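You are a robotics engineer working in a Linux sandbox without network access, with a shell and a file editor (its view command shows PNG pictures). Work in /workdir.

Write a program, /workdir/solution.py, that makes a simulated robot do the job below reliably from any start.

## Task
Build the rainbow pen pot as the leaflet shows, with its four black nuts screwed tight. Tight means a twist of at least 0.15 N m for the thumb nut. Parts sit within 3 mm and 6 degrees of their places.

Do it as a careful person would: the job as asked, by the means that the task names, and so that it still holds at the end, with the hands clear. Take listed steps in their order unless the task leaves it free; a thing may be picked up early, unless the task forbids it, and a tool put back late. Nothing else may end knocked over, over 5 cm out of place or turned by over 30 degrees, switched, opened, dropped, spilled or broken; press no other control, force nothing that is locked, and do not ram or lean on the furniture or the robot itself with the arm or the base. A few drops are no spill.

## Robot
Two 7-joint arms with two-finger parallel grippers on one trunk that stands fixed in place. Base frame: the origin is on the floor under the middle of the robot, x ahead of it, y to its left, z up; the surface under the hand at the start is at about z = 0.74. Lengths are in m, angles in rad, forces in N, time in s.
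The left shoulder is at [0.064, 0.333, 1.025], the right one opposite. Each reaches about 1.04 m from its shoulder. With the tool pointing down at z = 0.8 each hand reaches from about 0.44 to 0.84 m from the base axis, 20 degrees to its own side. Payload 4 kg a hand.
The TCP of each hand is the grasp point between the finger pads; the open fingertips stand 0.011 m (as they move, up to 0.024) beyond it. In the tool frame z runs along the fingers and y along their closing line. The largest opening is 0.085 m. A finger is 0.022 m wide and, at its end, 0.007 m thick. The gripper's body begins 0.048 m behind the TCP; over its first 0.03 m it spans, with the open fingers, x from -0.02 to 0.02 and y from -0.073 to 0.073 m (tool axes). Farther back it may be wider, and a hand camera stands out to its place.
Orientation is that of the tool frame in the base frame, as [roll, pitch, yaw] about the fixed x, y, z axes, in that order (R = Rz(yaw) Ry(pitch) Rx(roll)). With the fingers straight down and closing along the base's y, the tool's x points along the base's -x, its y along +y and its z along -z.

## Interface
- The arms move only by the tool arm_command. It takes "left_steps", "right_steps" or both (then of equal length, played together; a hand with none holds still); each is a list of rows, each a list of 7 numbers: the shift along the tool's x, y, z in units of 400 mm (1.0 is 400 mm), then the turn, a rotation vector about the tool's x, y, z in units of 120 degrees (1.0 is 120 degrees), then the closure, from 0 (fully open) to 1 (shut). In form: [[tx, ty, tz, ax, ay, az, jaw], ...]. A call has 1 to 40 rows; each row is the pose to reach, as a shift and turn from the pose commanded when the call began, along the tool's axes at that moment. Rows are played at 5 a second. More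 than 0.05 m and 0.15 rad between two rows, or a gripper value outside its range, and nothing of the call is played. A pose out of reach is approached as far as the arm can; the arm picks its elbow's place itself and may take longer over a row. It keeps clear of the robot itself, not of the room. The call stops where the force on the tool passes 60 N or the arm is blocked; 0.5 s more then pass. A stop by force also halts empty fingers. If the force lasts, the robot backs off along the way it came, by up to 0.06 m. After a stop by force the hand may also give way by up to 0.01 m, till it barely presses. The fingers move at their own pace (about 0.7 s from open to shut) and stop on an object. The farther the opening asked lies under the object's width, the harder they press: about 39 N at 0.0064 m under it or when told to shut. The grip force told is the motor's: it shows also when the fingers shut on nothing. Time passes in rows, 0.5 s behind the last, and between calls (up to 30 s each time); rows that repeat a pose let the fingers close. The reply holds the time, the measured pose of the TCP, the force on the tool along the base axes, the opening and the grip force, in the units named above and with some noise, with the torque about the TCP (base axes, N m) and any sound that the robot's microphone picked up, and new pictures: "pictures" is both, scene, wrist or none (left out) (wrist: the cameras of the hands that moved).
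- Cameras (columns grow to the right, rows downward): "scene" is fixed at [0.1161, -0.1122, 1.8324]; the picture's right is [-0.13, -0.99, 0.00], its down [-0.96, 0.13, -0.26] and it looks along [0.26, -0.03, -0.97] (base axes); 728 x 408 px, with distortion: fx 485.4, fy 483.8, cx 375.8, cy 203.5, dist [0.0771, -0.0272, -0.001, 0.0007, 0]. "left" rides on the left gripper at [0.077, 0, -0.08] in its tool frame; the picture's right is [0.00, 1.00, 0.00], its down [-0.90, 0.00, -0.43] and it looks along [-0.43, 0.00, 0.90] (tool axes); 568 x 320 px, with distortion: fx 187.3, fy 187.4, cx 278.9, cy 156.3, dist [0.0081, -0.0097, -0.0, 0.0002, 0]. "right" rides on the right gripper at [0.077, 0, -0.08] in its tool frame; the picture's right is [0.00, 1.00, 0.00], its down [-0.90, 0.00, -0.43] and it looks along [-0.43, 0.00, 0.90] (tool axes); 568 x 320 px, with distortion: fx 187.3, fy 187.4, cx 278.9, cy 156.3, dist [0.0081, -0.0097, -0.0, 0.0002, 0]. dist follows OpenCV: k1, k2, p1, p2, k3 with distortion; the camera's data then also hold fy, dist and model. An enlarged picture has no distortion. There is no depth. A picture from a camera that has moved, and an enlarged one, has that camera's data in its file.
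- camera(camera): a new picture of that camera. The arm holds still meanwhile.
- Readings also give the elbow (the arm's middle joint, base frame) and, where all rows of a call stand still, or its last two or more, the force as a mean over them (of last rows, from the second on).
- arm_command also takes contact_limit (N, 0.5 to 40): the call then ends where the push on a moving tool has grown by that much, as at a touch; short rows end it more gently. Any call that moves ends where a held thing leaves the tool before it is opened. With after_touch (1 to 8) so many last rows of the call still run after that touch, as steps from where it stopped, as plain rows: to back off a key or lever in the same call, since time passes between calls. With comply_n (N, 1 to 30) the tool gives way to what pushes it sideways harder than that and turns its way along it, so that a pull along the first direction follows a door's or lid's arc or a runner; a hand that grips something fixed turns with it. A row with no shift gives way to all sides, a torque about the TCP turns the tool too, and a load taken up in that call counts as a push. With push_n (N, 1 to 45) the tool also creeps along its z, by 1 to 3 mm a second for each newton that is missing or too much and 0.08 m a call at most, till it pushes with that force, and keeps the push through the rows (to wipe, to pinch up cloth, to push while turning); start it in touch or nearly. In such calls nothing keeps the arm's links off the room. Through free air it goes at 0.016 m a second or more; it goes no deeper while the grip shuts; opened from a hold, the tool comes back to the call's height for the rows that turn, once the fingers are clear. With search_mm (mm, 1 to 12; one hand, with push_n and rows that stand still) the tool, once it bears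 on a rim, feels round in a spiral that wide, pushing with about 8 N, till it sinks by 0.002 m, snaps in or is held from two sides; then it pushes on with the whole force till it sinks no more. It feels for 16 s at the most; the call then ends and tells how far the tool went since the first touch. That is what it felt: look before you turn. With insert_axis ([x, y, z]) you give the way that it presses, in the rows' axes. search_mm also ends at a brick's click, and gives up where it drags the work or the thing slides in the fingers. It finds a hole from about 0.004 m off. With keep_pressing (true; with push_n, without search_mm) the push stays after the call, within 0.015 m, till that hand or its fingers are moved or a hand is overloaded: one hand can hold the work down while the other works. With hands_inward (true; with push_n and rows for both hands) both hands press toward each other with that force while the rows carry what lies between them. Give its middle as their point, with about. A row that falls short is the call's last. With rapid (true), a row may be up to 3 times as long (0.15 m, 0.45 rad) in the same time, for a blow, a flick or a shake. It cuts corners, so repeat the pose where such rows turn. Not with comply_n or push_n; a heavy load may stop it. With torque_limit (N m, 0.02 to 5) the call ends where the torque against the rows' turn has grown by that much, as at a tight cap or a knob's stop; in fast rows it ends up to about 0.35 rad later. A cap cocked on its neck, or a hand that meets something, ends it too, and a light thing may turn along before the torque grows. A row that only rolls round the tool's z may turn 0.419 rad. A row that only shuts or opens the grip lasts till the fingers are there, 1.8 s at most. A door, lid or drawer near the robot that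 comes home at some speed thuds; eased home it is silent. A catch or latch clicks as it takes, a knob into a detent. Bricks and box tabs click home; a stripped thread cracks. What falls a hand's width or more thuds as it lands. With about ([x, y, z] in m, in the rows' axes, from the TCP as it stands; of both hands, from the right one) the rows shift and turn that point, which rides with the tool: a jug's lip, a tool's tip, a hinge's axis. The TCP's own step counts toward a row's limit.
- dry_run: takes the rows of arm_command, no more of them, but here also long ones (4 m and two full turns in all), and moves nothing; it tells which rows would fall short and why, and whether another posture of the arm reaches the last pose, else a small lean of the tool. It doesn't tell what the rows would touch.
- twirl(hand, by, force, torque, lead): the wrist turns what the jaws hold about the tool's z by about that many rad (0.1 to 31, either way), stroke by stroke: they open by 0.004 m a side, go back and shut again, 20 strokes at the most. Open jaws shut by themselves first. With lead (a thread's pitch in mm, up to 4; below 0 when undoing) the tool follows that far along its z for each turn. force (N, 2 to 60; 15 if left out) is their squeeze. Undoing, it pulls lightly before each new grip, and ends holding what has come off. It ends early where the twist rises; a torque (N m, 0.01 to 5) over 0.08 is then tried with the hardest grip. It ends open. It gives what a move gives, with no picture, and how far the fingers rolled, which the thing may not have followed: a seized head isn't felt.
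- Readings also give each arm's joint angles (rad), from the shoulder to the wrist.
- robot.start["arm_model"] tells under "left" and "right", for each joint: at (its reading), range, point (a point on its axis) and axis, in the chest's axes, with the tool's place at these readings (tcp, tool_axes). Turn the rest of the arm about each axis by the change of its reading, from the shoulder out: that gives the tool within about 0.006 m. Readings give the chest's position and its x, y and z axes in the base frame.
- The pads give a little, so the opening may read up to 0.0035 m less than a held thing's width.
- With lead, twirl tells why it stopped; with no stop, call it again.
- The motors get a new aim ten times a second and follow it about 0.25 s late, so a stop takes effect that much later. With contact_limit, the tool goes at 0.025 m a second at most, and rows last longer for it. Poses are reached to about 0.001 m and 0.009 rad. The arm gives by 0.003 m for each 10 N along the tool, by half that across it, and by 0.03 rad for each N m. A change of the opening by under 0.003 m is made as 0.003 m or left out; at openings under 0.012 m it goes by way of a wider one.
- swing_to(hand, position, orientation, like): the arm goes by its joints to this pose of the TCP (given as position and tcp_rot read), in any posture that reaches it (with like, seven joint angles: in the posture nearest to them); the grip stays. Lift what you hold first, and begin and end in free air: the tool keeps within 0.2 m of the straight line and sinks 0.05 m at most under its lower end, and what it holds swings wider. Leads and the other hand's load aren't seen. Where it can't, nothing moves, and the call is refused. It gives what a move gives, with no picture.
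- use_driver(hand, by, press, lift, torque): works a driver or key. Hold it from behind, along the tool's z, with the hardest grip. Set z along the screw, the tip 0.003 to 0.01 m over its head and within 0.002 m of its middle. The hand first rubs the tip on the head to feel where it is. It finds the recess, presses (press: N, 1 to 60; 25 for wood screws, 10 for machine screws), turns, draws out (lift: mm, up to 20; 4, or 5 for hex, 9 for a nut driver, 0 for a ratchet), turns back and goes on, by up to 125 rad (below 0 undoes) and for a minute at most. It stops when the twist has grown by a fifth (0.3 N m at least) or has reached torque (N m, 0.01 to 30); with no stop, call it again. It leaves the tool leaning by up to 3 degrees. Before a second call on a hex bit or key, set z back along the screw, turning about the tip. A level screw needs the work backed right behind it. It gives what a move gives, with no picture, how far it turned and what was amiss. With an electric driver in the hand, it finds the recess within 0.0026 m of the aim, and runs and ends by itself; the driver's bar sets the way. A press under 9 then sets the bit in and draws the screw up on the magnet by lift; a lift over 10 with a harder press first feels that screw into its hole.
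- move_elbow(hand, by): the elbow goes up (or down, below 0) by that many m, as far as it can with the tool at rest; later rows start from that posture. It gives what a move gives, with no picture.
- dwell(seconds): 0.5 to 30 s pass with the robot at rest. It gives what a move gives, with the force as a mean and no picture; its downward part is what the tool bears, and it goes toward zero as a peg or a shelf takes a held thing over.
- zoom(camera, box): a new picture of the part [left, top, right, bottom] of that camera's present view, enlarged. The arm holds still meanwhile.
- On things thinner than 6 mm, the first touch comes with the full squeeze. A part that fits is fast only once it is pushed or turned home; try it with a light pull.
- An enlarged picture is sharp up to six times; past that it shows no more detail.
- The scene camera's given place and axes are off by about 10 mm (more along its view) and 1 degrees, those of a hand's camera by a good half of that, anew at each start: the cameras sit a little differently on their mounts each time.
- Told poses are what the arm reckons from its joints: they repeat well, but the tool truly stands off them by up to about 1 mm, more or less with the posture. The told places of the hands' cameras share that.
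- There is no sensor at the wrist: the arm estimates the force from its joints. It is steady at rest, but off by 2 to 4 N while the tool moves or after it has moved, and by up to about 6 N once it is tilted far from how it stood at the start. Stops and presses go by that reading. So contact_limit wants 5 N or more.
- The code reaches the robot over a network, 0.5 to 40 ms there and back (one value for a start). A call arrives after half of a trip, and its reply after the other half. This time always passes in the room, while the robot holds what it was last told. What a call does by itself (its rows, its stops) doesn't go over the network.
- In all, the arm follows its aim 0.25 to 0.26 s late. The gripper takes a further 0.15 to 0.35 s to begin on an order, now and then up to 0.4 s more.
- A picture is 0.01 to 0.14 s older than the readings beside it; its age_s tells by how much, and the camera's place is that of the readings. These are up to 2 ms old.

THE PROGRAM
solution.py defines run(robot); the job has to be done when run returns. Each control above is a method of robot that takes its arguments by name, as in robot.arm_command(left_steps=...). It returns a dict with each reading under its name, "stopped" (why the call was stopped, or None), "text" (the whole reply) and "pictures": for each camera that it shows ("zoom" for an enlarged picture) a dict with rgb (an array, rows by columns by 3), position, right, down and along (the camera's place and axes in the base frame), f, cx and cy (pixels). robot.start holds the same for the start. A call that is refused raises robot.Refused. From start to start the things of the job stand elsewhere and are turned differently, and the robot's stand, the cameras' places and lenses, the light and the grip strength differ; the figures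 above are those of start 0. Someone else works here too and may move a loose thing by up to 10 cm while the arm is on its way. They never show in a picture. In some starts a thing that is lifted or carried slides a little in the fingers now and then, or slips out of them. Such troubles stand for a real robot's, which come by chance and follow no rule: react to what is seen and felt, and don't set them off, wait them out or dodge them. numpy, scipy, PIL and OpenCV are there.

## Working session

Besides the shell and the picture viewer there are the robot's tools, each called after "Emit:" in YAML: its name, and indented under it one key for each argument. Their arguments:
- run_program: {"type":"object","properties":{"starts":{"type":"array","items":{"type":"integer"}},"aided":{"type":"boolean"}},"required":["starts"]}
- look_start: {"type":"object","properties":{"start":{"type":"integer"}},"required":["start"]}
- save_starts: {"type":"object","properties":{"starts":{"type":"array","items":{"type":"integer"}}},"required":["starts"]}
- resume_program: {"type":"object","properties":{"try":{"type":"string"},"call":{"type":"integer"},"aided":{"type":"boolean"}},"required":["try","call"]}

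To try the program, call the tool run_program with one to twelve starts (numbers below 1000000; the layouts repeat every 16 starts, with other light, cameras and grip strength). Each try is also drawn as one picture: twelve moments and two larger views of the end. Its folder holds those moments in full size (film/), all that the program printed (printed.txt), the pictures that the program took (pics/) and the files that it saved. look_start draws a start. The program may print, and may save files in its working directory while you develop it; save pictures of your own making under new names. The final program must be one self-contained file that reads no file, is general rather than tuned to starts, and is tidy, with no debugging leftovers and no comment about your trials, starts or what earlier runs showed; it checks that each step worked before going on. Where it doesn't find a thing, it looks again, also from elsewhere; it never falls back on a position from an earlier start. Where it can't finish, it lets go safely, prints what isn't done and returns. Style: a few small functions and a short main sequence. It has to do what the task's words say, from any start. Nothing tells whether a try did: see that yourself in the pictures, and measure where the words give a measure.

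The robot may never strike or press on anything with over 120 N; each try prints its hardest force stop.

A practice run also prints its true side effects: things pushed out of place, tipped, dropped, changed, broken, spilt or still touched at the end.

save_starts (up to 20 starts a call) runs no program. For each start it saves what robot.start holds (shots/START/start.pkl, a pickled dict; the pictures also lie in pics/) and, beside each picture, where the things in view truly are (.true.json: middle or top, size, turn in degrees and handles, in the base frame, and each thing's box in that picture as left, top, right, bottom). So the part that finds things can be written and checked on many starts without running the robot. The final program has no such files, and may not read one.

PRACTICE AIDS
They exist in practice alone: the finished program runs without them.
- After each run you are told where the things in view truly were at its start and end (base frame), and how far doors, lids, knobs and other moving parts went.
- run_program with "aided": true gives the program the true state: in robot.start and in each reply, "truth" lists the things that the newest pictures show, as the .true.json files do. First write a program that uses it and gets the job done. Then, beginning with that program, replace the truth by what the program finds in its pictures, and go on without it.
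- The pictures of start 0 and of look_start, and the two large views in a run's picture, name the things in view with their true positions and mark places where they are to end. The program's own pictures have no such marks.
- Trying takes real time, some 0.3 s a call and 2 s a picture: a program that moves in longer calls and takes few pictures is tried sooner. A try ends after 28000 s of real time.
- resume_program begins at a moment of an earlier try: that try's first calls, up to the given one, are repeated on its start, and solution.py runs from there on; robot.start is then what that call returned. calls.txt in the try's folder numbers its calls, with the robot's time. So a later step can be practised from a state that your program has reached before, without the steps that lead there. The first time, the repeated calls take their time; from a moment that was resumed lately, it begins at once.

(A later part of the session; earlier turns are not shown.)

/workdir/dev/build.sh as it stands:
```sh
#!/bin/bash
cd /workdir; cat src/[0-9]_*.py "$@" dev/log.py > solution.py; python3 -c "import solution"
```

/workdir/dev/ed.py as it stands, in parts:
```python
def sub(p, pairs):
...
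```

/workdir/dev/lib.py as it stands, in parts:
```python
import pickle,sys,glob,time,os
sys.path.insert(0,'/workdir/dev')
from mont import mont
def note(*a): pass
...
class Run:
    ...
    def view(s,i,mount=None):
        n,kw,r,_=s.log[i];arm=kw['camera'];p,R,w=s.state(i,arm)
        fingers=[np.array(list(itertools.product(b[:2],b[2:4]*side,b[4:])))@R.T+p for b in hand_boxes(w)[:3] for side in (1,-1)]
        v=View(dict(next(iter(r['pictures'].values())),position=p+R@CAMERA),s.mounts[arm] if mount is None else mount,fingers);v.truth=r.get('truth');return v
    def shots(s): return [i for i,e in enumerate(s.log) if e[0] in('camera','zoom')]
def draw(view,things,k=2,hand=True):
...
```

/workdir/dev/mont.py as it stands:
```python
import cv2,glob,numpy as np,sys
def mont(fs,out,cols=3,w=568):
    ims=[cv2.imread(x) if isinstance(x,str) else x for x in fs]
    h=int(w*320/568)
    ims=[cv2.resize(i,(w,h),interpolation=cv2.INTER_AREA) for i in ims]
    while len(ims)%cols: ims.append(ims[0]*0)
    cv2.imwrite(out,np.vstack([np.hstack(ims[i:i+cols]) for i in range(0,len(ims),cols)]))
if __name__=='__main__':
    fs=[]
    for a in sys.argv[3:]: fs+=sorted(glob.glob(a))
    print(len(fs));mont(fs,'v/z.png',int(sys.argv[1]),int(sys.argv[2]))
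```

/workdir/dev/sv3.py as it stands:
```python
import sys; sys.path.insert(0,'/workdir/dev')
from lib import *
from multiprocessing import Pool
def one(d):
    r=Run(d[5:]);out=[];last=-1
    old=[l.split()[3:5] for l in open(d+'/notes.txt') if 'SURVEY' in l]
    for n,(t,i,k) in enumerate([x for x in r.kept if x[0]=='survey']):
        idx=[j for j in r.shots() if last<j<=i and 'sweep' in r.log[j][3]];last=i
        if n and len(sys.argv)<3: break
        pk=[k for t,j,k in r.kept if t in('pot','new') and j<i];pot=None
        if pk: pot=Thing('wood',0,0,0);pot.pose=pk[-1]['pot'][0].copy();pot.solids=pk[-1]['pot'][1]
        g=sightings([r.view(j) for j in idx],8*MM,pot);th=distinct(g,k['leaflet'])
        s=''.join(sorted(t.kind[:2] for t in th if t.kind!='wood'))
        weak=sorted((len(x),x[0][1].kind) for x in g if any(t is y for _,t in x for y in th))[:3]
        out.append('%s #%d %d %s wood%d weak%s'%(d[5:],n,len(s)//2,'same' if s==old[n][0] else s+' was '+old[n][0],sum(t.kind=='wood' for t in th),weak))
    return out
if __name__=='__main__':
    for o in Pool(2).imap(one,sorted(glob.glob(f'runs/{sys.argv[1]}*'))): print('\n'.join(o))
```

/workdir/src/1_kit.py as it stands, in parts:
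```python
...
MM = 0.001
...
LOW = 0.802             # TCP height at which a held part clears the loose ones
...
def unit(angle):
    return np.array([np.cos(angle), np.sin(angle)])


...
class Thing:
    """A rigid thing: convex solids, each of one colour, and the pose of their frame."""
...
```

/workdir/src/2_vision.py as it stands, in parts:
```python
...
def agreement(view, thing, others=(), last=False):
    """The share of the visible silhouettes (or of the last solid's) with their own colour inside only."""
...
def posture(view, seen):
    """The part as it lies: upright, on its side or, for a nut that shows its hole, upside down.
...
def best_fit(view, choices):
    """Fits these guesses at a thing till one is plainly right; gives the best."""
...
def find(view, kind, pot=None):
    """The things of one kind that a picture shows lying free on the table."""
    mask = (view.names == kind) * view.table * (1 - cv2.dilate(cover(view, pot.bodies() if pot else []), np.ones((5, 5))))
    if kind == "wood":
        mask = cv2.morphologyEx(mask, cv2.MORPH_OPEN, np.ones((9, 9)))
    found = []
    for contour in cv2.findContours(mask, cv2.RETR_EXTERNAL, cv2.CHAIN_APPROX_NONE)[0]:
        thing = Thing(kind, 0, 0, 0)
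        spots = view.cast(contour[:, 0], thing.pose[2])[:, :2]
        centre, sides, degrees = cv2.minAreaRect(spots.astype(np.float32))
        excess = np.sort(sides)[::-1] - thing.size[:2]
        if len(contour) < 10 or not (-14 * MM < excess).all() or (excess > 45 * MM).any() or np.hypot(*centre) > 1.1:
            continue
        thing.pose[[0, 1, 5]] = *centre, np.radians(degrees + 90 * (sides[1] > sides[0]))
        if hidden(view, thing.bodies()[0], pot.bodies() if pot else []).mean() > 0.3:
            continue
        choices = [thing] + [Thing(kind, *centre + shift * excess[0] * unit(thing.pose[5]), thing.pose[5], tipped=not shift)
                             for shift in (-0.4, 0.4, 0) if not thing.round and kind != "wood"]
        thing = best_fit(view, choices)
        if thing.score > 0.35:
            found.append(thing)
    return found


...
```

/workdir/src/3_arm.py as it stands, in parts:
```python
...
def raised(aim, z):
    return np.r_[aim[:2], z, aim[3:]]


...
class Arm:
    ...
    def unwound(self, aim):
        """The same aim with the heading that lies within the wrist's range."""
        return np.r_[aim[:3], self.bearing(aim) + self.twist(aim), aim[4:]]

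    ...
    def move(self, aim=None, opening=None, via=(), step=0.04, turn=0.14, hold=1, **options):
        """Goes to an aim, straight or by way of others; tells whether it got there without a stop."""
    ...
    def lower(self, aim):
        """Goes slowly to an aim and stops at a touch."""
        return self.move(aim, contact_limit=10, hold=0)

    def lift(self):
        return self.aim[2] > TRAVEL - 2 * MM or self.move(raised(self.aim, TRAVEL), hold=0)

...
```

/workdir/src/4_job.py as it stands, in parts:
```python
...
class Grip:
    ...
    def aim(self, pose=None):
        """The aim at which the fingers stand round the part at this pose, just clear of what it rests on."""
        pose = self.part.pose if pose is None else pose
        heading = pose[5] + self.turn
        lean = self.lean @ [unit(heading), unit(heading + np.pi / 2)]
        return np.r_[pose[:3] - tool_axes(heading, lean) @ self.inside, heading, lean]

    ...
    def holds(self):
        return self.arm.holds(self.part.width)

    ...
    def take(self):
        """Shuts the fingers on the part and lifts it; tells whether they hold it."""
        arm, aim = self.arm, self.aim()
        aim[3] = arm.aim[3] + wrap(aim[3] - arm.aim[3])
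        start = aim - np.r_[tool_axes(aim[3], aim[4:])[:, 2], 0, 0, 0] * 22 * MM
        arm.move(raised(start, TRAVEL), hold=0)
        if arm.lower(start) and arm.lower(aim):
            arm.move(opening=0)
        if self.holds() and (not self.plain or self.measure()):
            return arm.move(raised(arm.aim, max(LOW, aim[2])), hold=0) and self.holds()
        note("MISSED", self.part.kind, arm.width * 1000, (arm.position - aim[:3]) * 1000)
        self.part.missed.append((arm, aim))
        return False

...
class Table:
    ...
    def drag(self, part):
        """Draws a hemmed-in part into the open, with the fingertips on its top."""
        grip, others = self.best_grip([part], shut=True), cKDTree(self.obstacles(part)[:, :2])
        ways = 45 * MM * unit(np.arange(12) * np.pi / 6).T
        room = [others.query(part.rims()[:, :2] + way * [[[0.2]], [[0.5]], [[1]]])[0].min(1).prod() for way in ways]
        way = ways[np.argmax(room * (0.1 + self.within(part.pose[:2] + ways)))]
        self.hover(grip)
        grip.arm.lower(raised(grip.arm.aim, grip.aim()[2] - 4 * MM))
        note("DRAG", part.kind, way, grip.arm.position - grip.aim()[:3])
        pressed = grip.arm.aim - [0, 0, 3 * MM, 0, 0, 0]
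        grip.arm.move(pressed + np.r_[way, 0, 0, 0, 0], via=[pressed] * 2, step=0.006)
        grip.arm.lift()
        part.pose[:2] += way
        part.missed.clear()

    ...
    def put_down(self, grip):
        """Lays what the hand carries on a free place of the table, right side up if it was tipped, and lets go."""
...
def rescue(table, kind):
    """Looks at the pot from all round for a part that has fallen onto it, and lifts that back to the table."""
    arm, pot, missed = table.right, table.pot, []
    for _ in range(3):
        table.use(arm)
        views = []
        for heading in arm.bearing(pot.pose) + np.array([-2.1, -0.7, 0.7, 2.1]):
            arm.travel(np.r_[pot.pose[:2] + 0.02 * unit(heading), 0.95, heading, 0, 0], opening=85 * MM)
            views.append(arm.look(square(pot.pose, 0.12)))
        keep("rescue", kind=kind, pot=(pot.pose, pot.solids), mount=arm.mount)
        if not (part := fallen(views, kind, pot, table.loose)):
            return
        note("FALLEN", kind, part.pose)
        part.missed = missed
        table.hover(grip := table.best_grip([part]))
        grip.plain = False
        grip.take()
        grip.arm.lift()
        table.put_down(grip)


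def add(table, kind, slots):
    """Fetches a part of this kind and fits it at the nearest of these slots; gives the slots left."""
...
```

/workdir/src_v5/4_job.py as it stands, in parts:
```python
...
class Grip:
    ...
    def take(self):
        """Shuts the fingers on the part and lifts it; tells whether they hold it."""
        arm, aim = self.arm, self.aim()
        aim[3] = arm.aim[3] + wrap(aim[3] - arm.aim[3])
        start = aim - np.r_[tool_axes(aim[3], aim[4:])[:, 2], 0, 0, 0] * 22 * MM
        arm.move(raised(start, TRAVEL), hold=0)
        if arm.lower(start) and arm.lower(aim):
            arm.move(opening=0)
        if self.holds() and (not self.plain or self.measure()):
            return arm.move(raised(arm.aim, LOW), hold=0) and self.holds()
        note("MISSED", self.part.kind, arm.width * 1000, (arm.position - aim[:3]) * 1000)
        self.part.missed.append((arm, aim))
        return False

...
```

```bash
cd /workdir && for s in 144 145 146 147 148 149; do echo "== $s"; grep -E "FORCED|GONE|EMPTY|SURVEY|FALLEN|carved|MISSED|LOST|DRAG|TIPPED|SEARCH|UNWIND" runs/030_start$s/notes.txt | sed -E 's/(SURVEY [a-z]* [0-9]+).*/\1/; s/ [0-9]+s\]/]/' | cut -c1-90 | tr '\n' ';' | cut -c1-2200; echo; done
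```

```text
== 144
[29] SURVEY bebebebeblblgrgrnunununuororpupurereyeye 20;[58] FORCED carry/travel/move 0;[70] GONE red;[98] SURVEY bebebebeblblgrgrnunununuororpupuyeye 18;[107] carved 7369;[107] FALLEN red [0.322, -0.1691, 0.769, 0.0, 0.0, 2.02];[114] MISSED red 0.0 [0.2373, -0.1032, 1.2015];[117] EMPTY red;[144] SURVEY bebebebeblblgrgrnunununuororpupuyeye 18;[153] carved 6808;[153] FALLEN red [0.328, -0.1651, 0.769, 0.0, 0.0, 2.0141];[158] MISSED red 0.0 [-0.4509, 0.3719, 1.1015];[161] EMPTY red;[189] SURVEY bebebebeblblgrgrnunununuororpupuyeye 18;[198] carved 3436;[198] FALLEN red [0.332, -0.1631, 0.765, 0.0, 0.0, 2.0089];[205] MISSED red 0.0 [-1.3845, -2.1948, 4.2238];[209] EMPTY red;[236] SURVEY bebebebeblblgrgrnunununuororpupuyeye 18;[264] SURVEY bebebebeblblgrgrnunununuororpupuyeye 18;[292] SURVEY bebebebeblblgrgrnunununuororpupuyeye 18;[321] SURVEY bebebebeblblgrgrnunununuororpupuyeye 18;

== 145
[29] SURVEY bebebebeblblgrgrnunununuororpupurereyeye 20;[95] FORCED thread_on/move 0;[125] FORCED carry/travel/move 2;[137] GONE orange;[165] SURVEY bebebebeblblgrgrnunununuorpupuyeye 17;[193] FORCED carry/travel/move 1;[205] GONE yellow;[233] SURVEY bebebebeblblgrgrnunununupupuyeye 16;[253] TIPPED yellow [-0.4484, -2.7006] 1.0;[257] TIPPED yellow [1.2671, 0.4248] 1.0;[260] DRAG yellow [-0.039, -0.0225] [0.0001, 0.0002, 0.0005];[264] TIPPED yellow [11.9379, 7.9582] 1.0;[266] TIPPED yellow [-0.0915, 0.2972] 1.0;[273] FORCED carry/travel/move 1;[278] EMPTY yellow;[306] SURVEY bebebebeblblgrgrnunununupupuye 15;[334] FORCED carry/travel/move 0;

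== 146
[29] SURVEY bebebebeblblgrgrnunununuororpupurereyeye 20;[72] FORCED carry/travel/move 1;[84] GONE red;[112] SURVEY bebebebeblblgrgrnunununuororpupuyeye 18;[121] carved 3813;[121] FALLEN red [0.3837, -0.1708, 0.767, 0.0, 0.0, 2.652];[141] carved 0;[170] FORCED carry/travel/move 0;[197] FORCED carry/travel/move 0;[214] FORCED thread_on/move 0;[229] FORCED carry/travel/move 0;[241] GONE yellow;[269] SURVEY bebebebeblblgrgrnunununupupu 14;[278] carved 7870;[278] FALLEN yellow [0.3554, -0.2051, 0.789, 0.0, 0.0, 2.7834];[298] carved 0;

== 147
[29] SURVEY bebebebeblblgrgrnunununuororpupurereyeye 20;[218] FORCED carry/travel/move 2;[230] GONE green;[258] SURVEY blblgrgrnunununupupu 10;[286] EMPTY green;[313] SURVEY blblgrnunununupupu 9;[323] FORCED carry/travel/move 0;[335] GONE green;[363] SURVEY blblgrnunununupupu 9;[365] TIPPED green [-0.8068, -0.8844] 1.0;[367] DRAG green [-0.0225, -0.039] [0.0012, 0.0, 0.0005];[371] TIPPED green [6.2282, 8.1897] 1.0;[373] TIPPED green [0.0696, 0.0683] 0.9894;[412] FORCED carry/travel/move 0;[425] FORCED carry/travel/move 2;[437] GONE blue;[465] SURVEY nunununupupu 6;[474] carved 4086;[474] FALLEN blue [0.3949, -0.2587, 0.783, 0.0, 0.0, -1.9672];[479] MISSED blue 0.0 [-0.8947, -0.3972, 1.3];[482] EMPTY blue;[510] SURVEY nunununupupu 6;[519] carved 4074;[519] FALLEN blue [0.4009, -0.2587, 0.783, 0.0, 0.0, 1.3166];[540] carved 0;[570] FORCED carry/travel/move 1;

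== 148
[29] SURVEY bebebebeblblgrgrnunununuororpupurereyeye 20;[40] EMPTY red;[68] SURVEY bebebebeblblgrgrnunununuororpupurereyeye 20;[134] FORCED carry/travel/move 1;[146] GONE orange;[174] SURVEY bebebebeblblgrgrnununuorpupuyeye 16;[201] FORCED carry/travel/move 1;[213] GONE yellow;[241] SURVEY bebebebeblblgrgrnunununupupu 14;[251] carved 0;[280] SURVEY bebebebeblblgrgrnunununupupuye 15;[283] LOST yellow [0.4336, -0.3736, 2.9713];[311] SURVEY bebebebeblblgrgrnununupupu 13;[339] SURVEY bebebebeblblgrgrnunununupupu 14;

== 149
[29] SURVEY bebebebeblblgrgrnunununuororpupurereyeye 20;[196] FORCED carry/travel/move 1;[210] FORCED carry/travel/move 0;[224] FORCED carry/travel/move 1;[236] GONE green;[265] SURVEY blblgrgrnunununupupu 10;[293] FORCED carry/travel/move 1;[305] GONE green;[333] SURVEY blblnunununupupu 8;[342] carved 0;[371] SURVEY blblnunununupupu 8;[400] SURVEY blblnunununupupu 8;[428] SURVEY blblnunununupupu 8;
```

```bash
cd /workdir && for s in 150 151 152 153; do echo "== $s"; grep -E "FORCED|GONE|EMPTY|SURVEY|FALLEN|carved|MISSED|LOST|DRAG|TIPPED|SEARCH|UNWIND" runs/030_start$s/notes.txt | sed -E 's/(SURVEY [a-z]* [0-9]+).*/\1/; s/ [0-9]+s\]/]/' | cut -c1-90 | tr '\n' ';' | cut -c1-2200; echo; done; grep "new bead" runs/030_start153/notes.txt
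```

```text
== 150
[29] SURVEY bebebebeblblgrgrnunununuororpupurereyeye 20;[160] FORCED carry/travel/move 0;[177] FORCED thread_on/move 0;[193] FORCED carry/travel/move 0;[205] GONE bead;[233] SURVEY bebeblblgrgrnunununupupu 12;[253] TIPPED bead [-0.7968, -0.231] 1.0;[255] TIPPED bead [1.389, -0.4715] 1.0;[257] DRAG bead [0.0, 0.045] [0.0008, 0.0002, -0.0006];[262] LOST bead [0.4411, -0.3899, 3.0084];[291] SURVEY beblblgrgrnunununupupu 11;[294] TIPPED bead [0.5024, 0.6258] 1.0;[296] TIPPED bead [1.249, -0.2819] 1.0;[298] DRAG bead [0.0, 0.045] [-0.0001, 0.0008, -0.0003];[304] LOST bead [0.4404, -0.3857, 3.0038];[333] SURVEY beblblgrgrnunununupupu 11;[336] TIPPED bead [-0.1309, 0.1169] 1.0;[338] TIPPED bead [1.3271, -0.6384] 1.0;[340] DRAG bead [0.0, 0.045] [0.0002, -0.0005, -0.0003];[347] LOST bead [0.4405, -0.3808, 2.974];[376] SURVEY beblblgrgrnunununupupu 11;[379] TIPPED bead [-1.0319, 0.2344] 1.0;[381] TIPPED bead [1.1456, -0.6969] 1.0;[383] DRAG bead [0.0, 0.045] [-0.0001, 0.0005, -0.0001];[389] LOST bead [0.4397, -0.3849, 2.976];

== 151
[29] SURVEY bebebebeblblgrgrnunununuororpupurereyeye 20;[198] FORCED carry/travel/move 0;[208] MISSED bead 0.0 [0.0063, -0.3084, 0.1];[210] EMPTY bead;[239] SURVEY beblblgrgrnunununupupu 11;[248] FORCED carry/travel/move 0;[265] FORCED thread_on/move 0;[298] FORCED carry/travel/move 0;[310] GONE green;[338] SURVEY blblnunununupu 7;[347] carved 3171;[347] FALLEN green [0.7107, -0.2908, 0.757, 0.0, 0.0, -1.3586];[353] MISSED green 0.0 [-0.191, 0.3314, 0.1831];[356] EMPTY green;[384] SURVEY blblnunununupupu 8;[393] carved 3065;[393] FALLEN green [0.7107, -0.2888, 0.757, 0.0, 0.0, -1.3623];[399] MISSED green 0.0 [0.2523, 0.6501, 0.0549];[402] EMPTY green;[430] SURVEY blblnunununupupu 8;[439] carved 3230;[439] FALLEN green [0.7107, -0.2908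, 0.757, 0.0, 0.0, -1.3619];[445] MISSED green 0.0 [0.6472, -0.1153, -0.2169];[448] EMPTY green;[476] SURVEY blblnunununupu 7;[504] SURVEY blblnunununupupu 8;[533] SURVEY blblnunununupupu 8;[561] SURVEY blblnunununupu 7;

== 152
[29] SURVEY bebebebeblblgrgrnunununuororpupurereyeye 20;[204] FORCED carry/travel/move 0;[218] FORCED carry/travel/move 1;[230] GONE bead;[259] SURVEY beblblgrgrnunununupupu 11;[261] TIPPED bead [-4.7809, -1.2564] 1.0;[263] TIPPED bead [0.8361, 2.4139] 1.0;[265] DRAG bead [-0.045, 0.0] [0.0006, -0.0001, -0.0007];[269] TIPPED bead [32.3868, 5.1084] 1.0;[271] TIPPED bead [-0.2605, -0.2193] 1.0;[315] FORCED thread_on/move 0;[333] FORCED thread_on/move 0;[348] FORCED carry/travel/move 2;[360] GONE blue;[388] SURVEY blblnunununupupu 8;

== 153
[29] SURVEY bebebebeblblgrgrnunununuororpupurereyeye 20;[35] MISSED red 0.0 [-0.1453, -0.129, 0.9];[37] EMPTY red;[65] SURVEY bebebebeblblgrgrnunununuororpupurereyeye 20;[316] FORCED carry/travel/move 0;[328] GONE green;[356] SURVEY blblgrnunununupupu 9;[383] FORCED carry/travel/move 2;[395] GONE blue;[423] SURVEY blblnunununupupu 8;[453] FORCED thread_on/move 0;[468] FORCED carry/travel/move 0;[480] GONE purple;[508] SURVEY nunununupu 5;[518] carved 4941;[518] FALLEN purple [0.4778, -0.2052, 0.845, 0.0, 0.0, 1.8233];[523] MISSED purple 12.0 [-0.6855, -0.0265, 0.3];[537] carved 0;[539] TIPPED purple [1.018, -2.6547] 1.0;[541] TIPPED purple [-0.1736, -0.0282] 1.0;[585] EMPTY purple;[612] SURVEY nunununupu 5;[622] FORCED carry/travel/move 2;[634] GONE purple;[663] SURVEY nunununupu 5;[674] EMPTY purple;[702] SURVEY nunununupu 5;

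[234 412s] new bead 0.85 0.9078
[252 439s] new bead 0.95 0.8617
[270 466s] new bead 0.95 0.9094
[288 492s] new bead 0.8 0.8174
```

```bash
cd /workdir && cat > dev/pp.py <<'E'
import sys; sys.path.insert(0,'/workdir/dev')
from lib import *
ims=[]
for a in sys.argv[1:]:
    n,idx=a.split(':');r=Run(n)
    for i in idx.split(','):
        i=max(j for j in r.shots() if j<=int(i))
        im=cv2.resize(draw(r.view(i),[],1,False),(500,282));cv2.putText(im,'%s %d'%(n[-3:],i),(4,20),0,.6,(0,0,255),2);ims.append(im)
ims+=[ims[0]*0]*(-len(ims)%4)
cv2.imwrite('v/z.png',np.vstack([np.hstack(ims[i:i+4]) for i in range(0,len(ims),4)]))
E
python3 dev/pp.py 030_start144:105,107,153,198 030_start148:282,283 030_start149:340,342 030_start150:253,261 030_start147:472,474 030_start151:341,343,345,347; sed -n '/^\[107 /,/^\[117 /p' runs/030_start144/notes.txt | cut -c1-160;  sed -n '/^\[253 /,/^\[262 /p' runs/030_start150/notes.txt | cut -c1-160; sed -n '/^\[347 /,/^\[356 /p' runs/030_start151/notes.txt | cut -c1-160;  sed -n '/^\[474 /,/^\[482 /p' runs/030_start147/notes.txt | cut -c1-160
```

```text
[107 204s] carved 7369
[107 204s] FALLEN red [0.322, -0.1691, 0.769, 0.0, 0.0, 2.02]
[107 204s] grip left red [0.3178, -0.1711, 0.7922, 5.1616, 0.1802, 0.0868] shift 0.0 cost 7.7875 False
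[114 222s] MISSED red 0.0 [0.2373, -0.1032, 1.2015]
[117 225s] EMPTY red
[253 426s] posture bead True [0.8192, 0.6356, 1.0654, 0.2346, 1.1476]
[253 426s] TIPPED bead [-0.7968, -0.231] 1.0
[253 426s] grip right bead [0.4323, -0.4334, 0.7672, 3.0042, 0.1981, -0.0274] shift -0.0039 cost 18.0498 False
[255 431s] posture bead True [0.392, 0.0964, 0.8493, 0.8983, 0.8734]
[255 431s] TIPPED bead [1.389, -0.4715] 1.0
[255 431s] grip right bead [0.441, -0.4352, 0.7868, 4.5792, 0.0598, 0.446] shift 0.0155 cost 6.9928 True
[257 440s] DRAG bead [0.0, 0.045] [0.0008, 0.0002, -0.0006]
[259 444s] grip right bead [0.4377, -0.3894, 0.7672, 3.0084, 0.1982, -0.0266] shift 0.0 cost 7.0336 False
[261 448s] STRAY bead [0.4416, -0.4319, 3.0169] 1.0
[262 448s] LOST bead [0.4411, -0.3899, 3.0084]
[347 592s] carved 3171
[347 592s] FALLEN green [0.7107, -0.2908, 0.757, 0.0, 0.0, -1.3586]
[347 592s] grip right green [0.719, -0.3292, 0.7782, -1.3586, -0.0421, 0.1955] shift -0.0343 cost 7.8528 False
[353 608s] MISSED green 0.0 [-0.191, 0.3314, 0.1831]
[356 612s] EMPTY green
[474 766s] carved 4086
[474 766s] FALLEN blue [0.3949, -0.2587, 0.783, 0.0, 0.0, -1.9672]
[474 766s] grip right blue [0.3872, -0.2771, 0.8025, 1.1743, 0.0, 0.0] shift 0.02 cost 5.6186 False
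[479 777s] MISSED blue 0.0 [-0.8947, -0.3972, 1.3]
[480 778s] STOP add/rescue/lift/move stopped in row 3 (right hand): the held thing left the tool; the commanded pose is now the measured one
[482 780s] EMPTY blue
```

View /workdir/v/z.png

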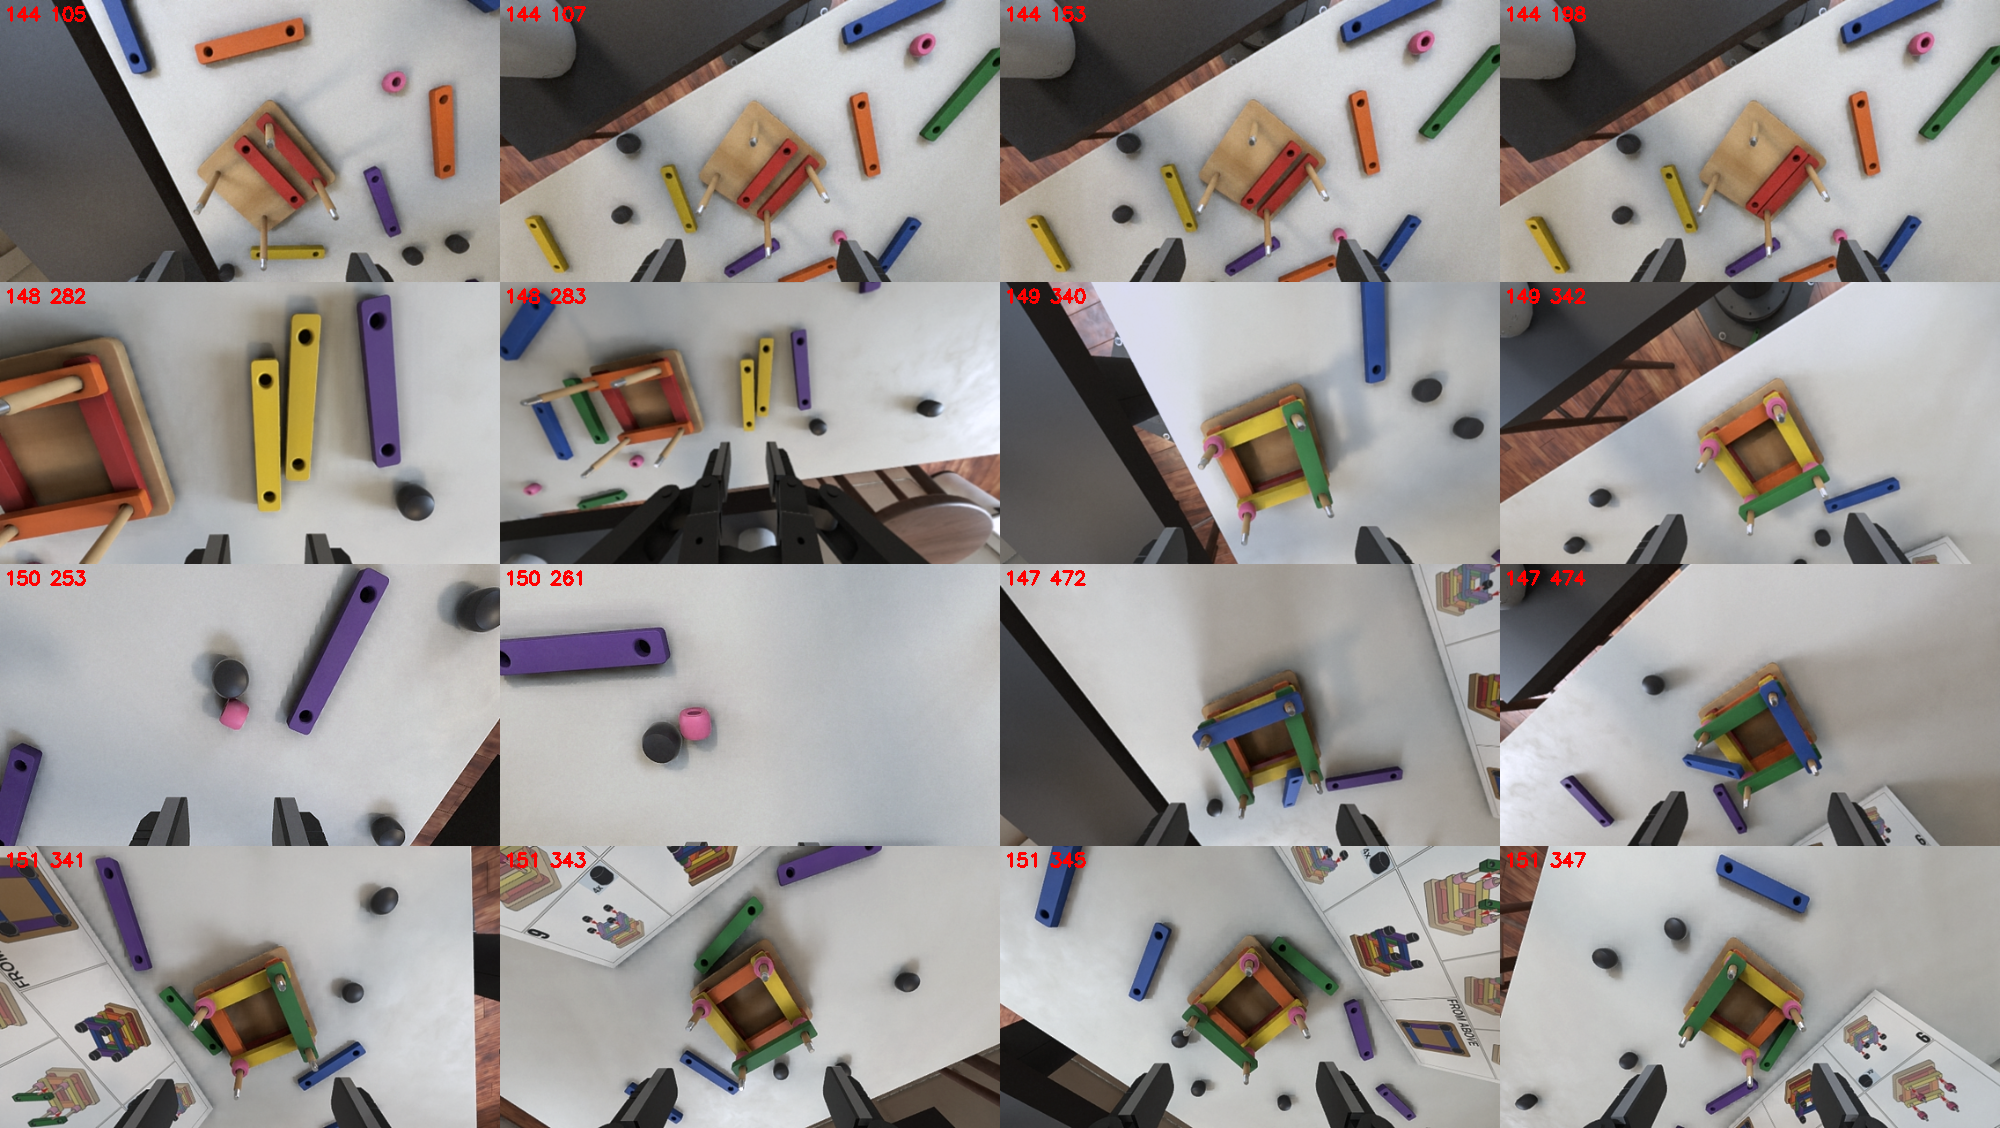

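```bash
cd /workdir && python3 - <<'E'
import sys; sys.path.insert(0,'dev')
from ed import sub
sub('src/4_job.py',[
('arm.move(raised(arm.aim, max(LOW, aim[2])), hold=0) and self.holds()','arm.move(raised(arm.aim, LOW), hold=0) and self.holds()'),
('        part.pose[:2] += way\n','        part.pose[:2] += 0.6 * way\n'),
(('''        grip.plain = False
''','''        table.put_down(grip)


def add'''),'''        missed.append((grip.arm, aim := grip.arm.unwound(grip.aim())))
        grip.arm.lower(raised(aim, aim[2] - 10 * MM))
        grip.arm.move(opening=0)
        note("GRABBED", grip.arm.width, grip.arm.position[2] - aim[2])
        grip.arm.lift()
''')])
sub('src/2_vision.py',[(('''        choices = [thing] + [Thing(kind, *centre + shift''','''        thing = best_fit(view, choices)'''),'''        choices, yaw = [thing], thing.pose[5]
        if not thing.round and kind != "wood":
            for shift in itertools.product((-0.4, 0.4), repeat=2):
                choices.append(Thing(kind, *centre + shift * excess @ [unit(yaw), unit(yaw + np.pi / 2)], yaw))
            choices.append(Thing(kind, *centre, yaw, tipped=True))
''')])
E
sed -n '/^def rescue/,/^def add/p' src/4_job.py; python3 - <<'E'
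import sys; sys.path.insert(0,'/workdir/dev')
from lib import *
r=Run('030_start148')
for i in (282,283):
    v=r.view(i)
    for t in find(v,'yellow'): p=posture(v,t);print(i,t.pose[[0,1,5]],t.score,t.tipped,p.pose[[0,1,5]],p.tipped,agreement(v,p))
E
time python3 dev/sv3.py 030_start148 all | cut -c1-200; time python3 dev/sv3.py 029 all | cut -c1-200
```

```text
def rescue(table, kind):
    """Looks at the pot from all round for a part that has fallen onto it, and lifts that back to the table."""
    arm, pot, missed = table.right, table.pot, []
    for _ in range(3):
        table.use(arm)
        views = []
        for heading in arm.bearing(pot.pose) + np.array([-2.1, -0.7, 0.7, 2.1]):
            arm.travel(np.r_[pot.pose[:2] + 0.02 * unit(heading), 0.95, heading, 0, 0], opening=85 * MM)
            views.append(arm.look(square(pot.pose, 0.12)))
        keep("rescue", kind=kind, pot=(pot.pose, pot.solids), mount=arm.mount)
        if not (part := fallen(views, kind, pot, table.loose)):
            return
        note("FALLEN", kind, part.pose)
        part.missed = missed
        table.hover(grip := table.best_grip([part]))
        missed.append((grip.arm, aim := grip.arm.unwound(grip.aim())))
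        grip.arm.lower(raised(aim, aim[2] - 10 * MM))
        grip.arm.move(opening=0)
        note("GRABBED", grip.arm.width, grip.arm.position[2] - aim[2])
        grip.arm.lift()
        table.put_down(grip)


def add(table, kind, slots):
282 [ 0.4548 -0.4026  2.9515] 0.8878504672897196 False [ 0.4548 -0.4026  2.9513] False 0.8878504672897196
283 [ 0.4552 -0.4018  2.9411] 0.64 False [ 0.4552 -0.402   2.9458] False 0.64
030_start148 #0 20 same wood1 weak[(3, 'nut'), (3, 'nut'), (3, 'purple')]
030_start148 #1 20 same wood1 weak[(3, 'nut'), (3, 'nut'), (3, 'orange')]
030_start148 #2 16 same wood0 weak[(2, 'nut'), (3, 'nut'), (3, 'purple')]
030_start148 #3 15 bebebebeblblgrgrnunununupupuye was bebebebeblblgrgrnunununupupu wood0 weak[(3, 'nut'), (3, 'nut'), (3, 'purple')]
030_start148 #4 16 bebebebeblblgrgrnunununupupuyeye was bebebebeblblgrgrnunununupupuye wood0 weak[(2, 'yellow'), (3, 'nut'), (3, 'nut')]
030_start148 #5 14 bebebebeblblgrgrnununupupuye was bebebebeblblgrgrnununupupu wood0 weak[(2, 'nut'), (2, 'purple'), (3, 'nut')]
030_start148 #6 16 bebebebeblblgrgrnunununupupuyeye was bebebebeblblgrgrnunununupupu wood0 weak[(2, 'purple'), (2, 'yellow'), (3, 'nut')]
029_start125 #0 20 same wood1 weak[(2, 'purple'), (2, 'purple'), (3, 'nut')]
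029_start126 #0 20 same wood1 weak[(2, 'bead'), (3, 'orange'), (3, 'orange')]
029_start126 #1 13 same wood0 weak[(2, 'bead'), (2, 'blue'), (3, 'bead')]
029_start128 #0 20 same wood1 weak[(2, 'yellow'), (3, 'nut'), (3, 'yellow')]
029_start128 #1 17 same wood0 weak[(2, 'purple'), (4, 'blue'), (4, 'green')]
029_start129 #0 20 same wood1 weak[(2, 'purple'), (2, 'purple'), (3, 'nut')]
029_start129 #1 20 same wood1 weak[(3, 'green'), (3, 'purple'), (4, 'nut')]
029_start129 #2 13 same wood0 weak[(2, 'purple'), (3, 'nut'), (4, 'nut')]
029_start130 #0 20 same wood1 weak[(4, 'wood'), (4, 'yellow'), (5, 'yellow')]
029_start130 #1 19 same wood0 weak[(4, 'orange'), (4, 'purple'), (4, 'yellow')]
029_start130 #2 19 same wood0 weak[(4, 'bead'), (4, 'nut'), (4, 'yellow')]
029_start130 #3 19 same wood0 weak[(4, 'yellow'), (5, 'yellow'), (6, 'nut')]
029_start130 #4 19 same wood0 weak[(3, 'orange'), (4, 'purple'), (4, 'yellow')]
029_start132 #0 20 same wood1 weak[(2, 'purple'), (3, 'nut'), (3, 'nut')]
029_start132 #1 5 same wood0 weak[(2, 'nut'), (3, 'nut'), (4, 'nut')]
029_start133 #0 20 same wood1 weak[(3, 'bead'), (4, 'purple'), (5, 'blue')]
029_start133 #1 9 same wood0 weak[(3, 'purple'), (5, 'blue'), (5, 'nut')]
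029_start137 #0 20 same wood1 weak[(5, 'green'), (5, 'yellow'), (6, 'purple')]
029_start138 #0 20 same wood1 weak[(2, 'blue'), (2, 'red'), (3, 'nut')]
029_start138 #1 15 same wood0 weak[(2, 'purple'), (3, 'purple'), (4, 'nut')]
029_start139 #0 20 same wood1 weak[(2, 'blue'), (3, 'blue'), (3, 'orange')]
029_start140 #0 20 same wood1 weak[(2, 'yellow'), (3, 'green'), (3, 'red')]
029_start140 #1 19 same wood0 weak[(3, 'green'), (3, 'yellow'), (4, 'purple')]
029_start143 #0 20 same wood1 weak[(3, 'yellow'), (5, 'bead'), (5, 'green')]
real	0m41.019s
user	0m41.231s
sys	0m0.255s

real	1m12.850s
user	2m17.413s
sys	0m0.878s
```

```bash
cd /workdir && dev/build.sh dev/x3.py
cat > dev/ev.sh <<'E'
#!/bin/bash
for d in runs/$1; do echo "== $d"; grep -E "FORCED|GONE|EMPTY|SURVEY|FALLEN|GRABBED|MISSED|LOST|DRAG|TIPPED|SEARCH|UNWIND|Trace" $d/notes.txt | sed -E 's/SURVEY [a-z]* ([0-9]+).*/SURVEY \1/; s/ [0-9]+s\]/]/; s/(TIPPED [a-z]*|FORCED|LOST [a-z]*|DRAG [a-z]*|MISSED [a-z]* [0-9.]*|UNWIND [a-z]*).*/\1/; s/, 0.0, 0.0.*//' | tr '\n' ';' | cut -c1-1500; echo; done
E
chmod +x dev/ev.sh
```

```text
(no output)
```

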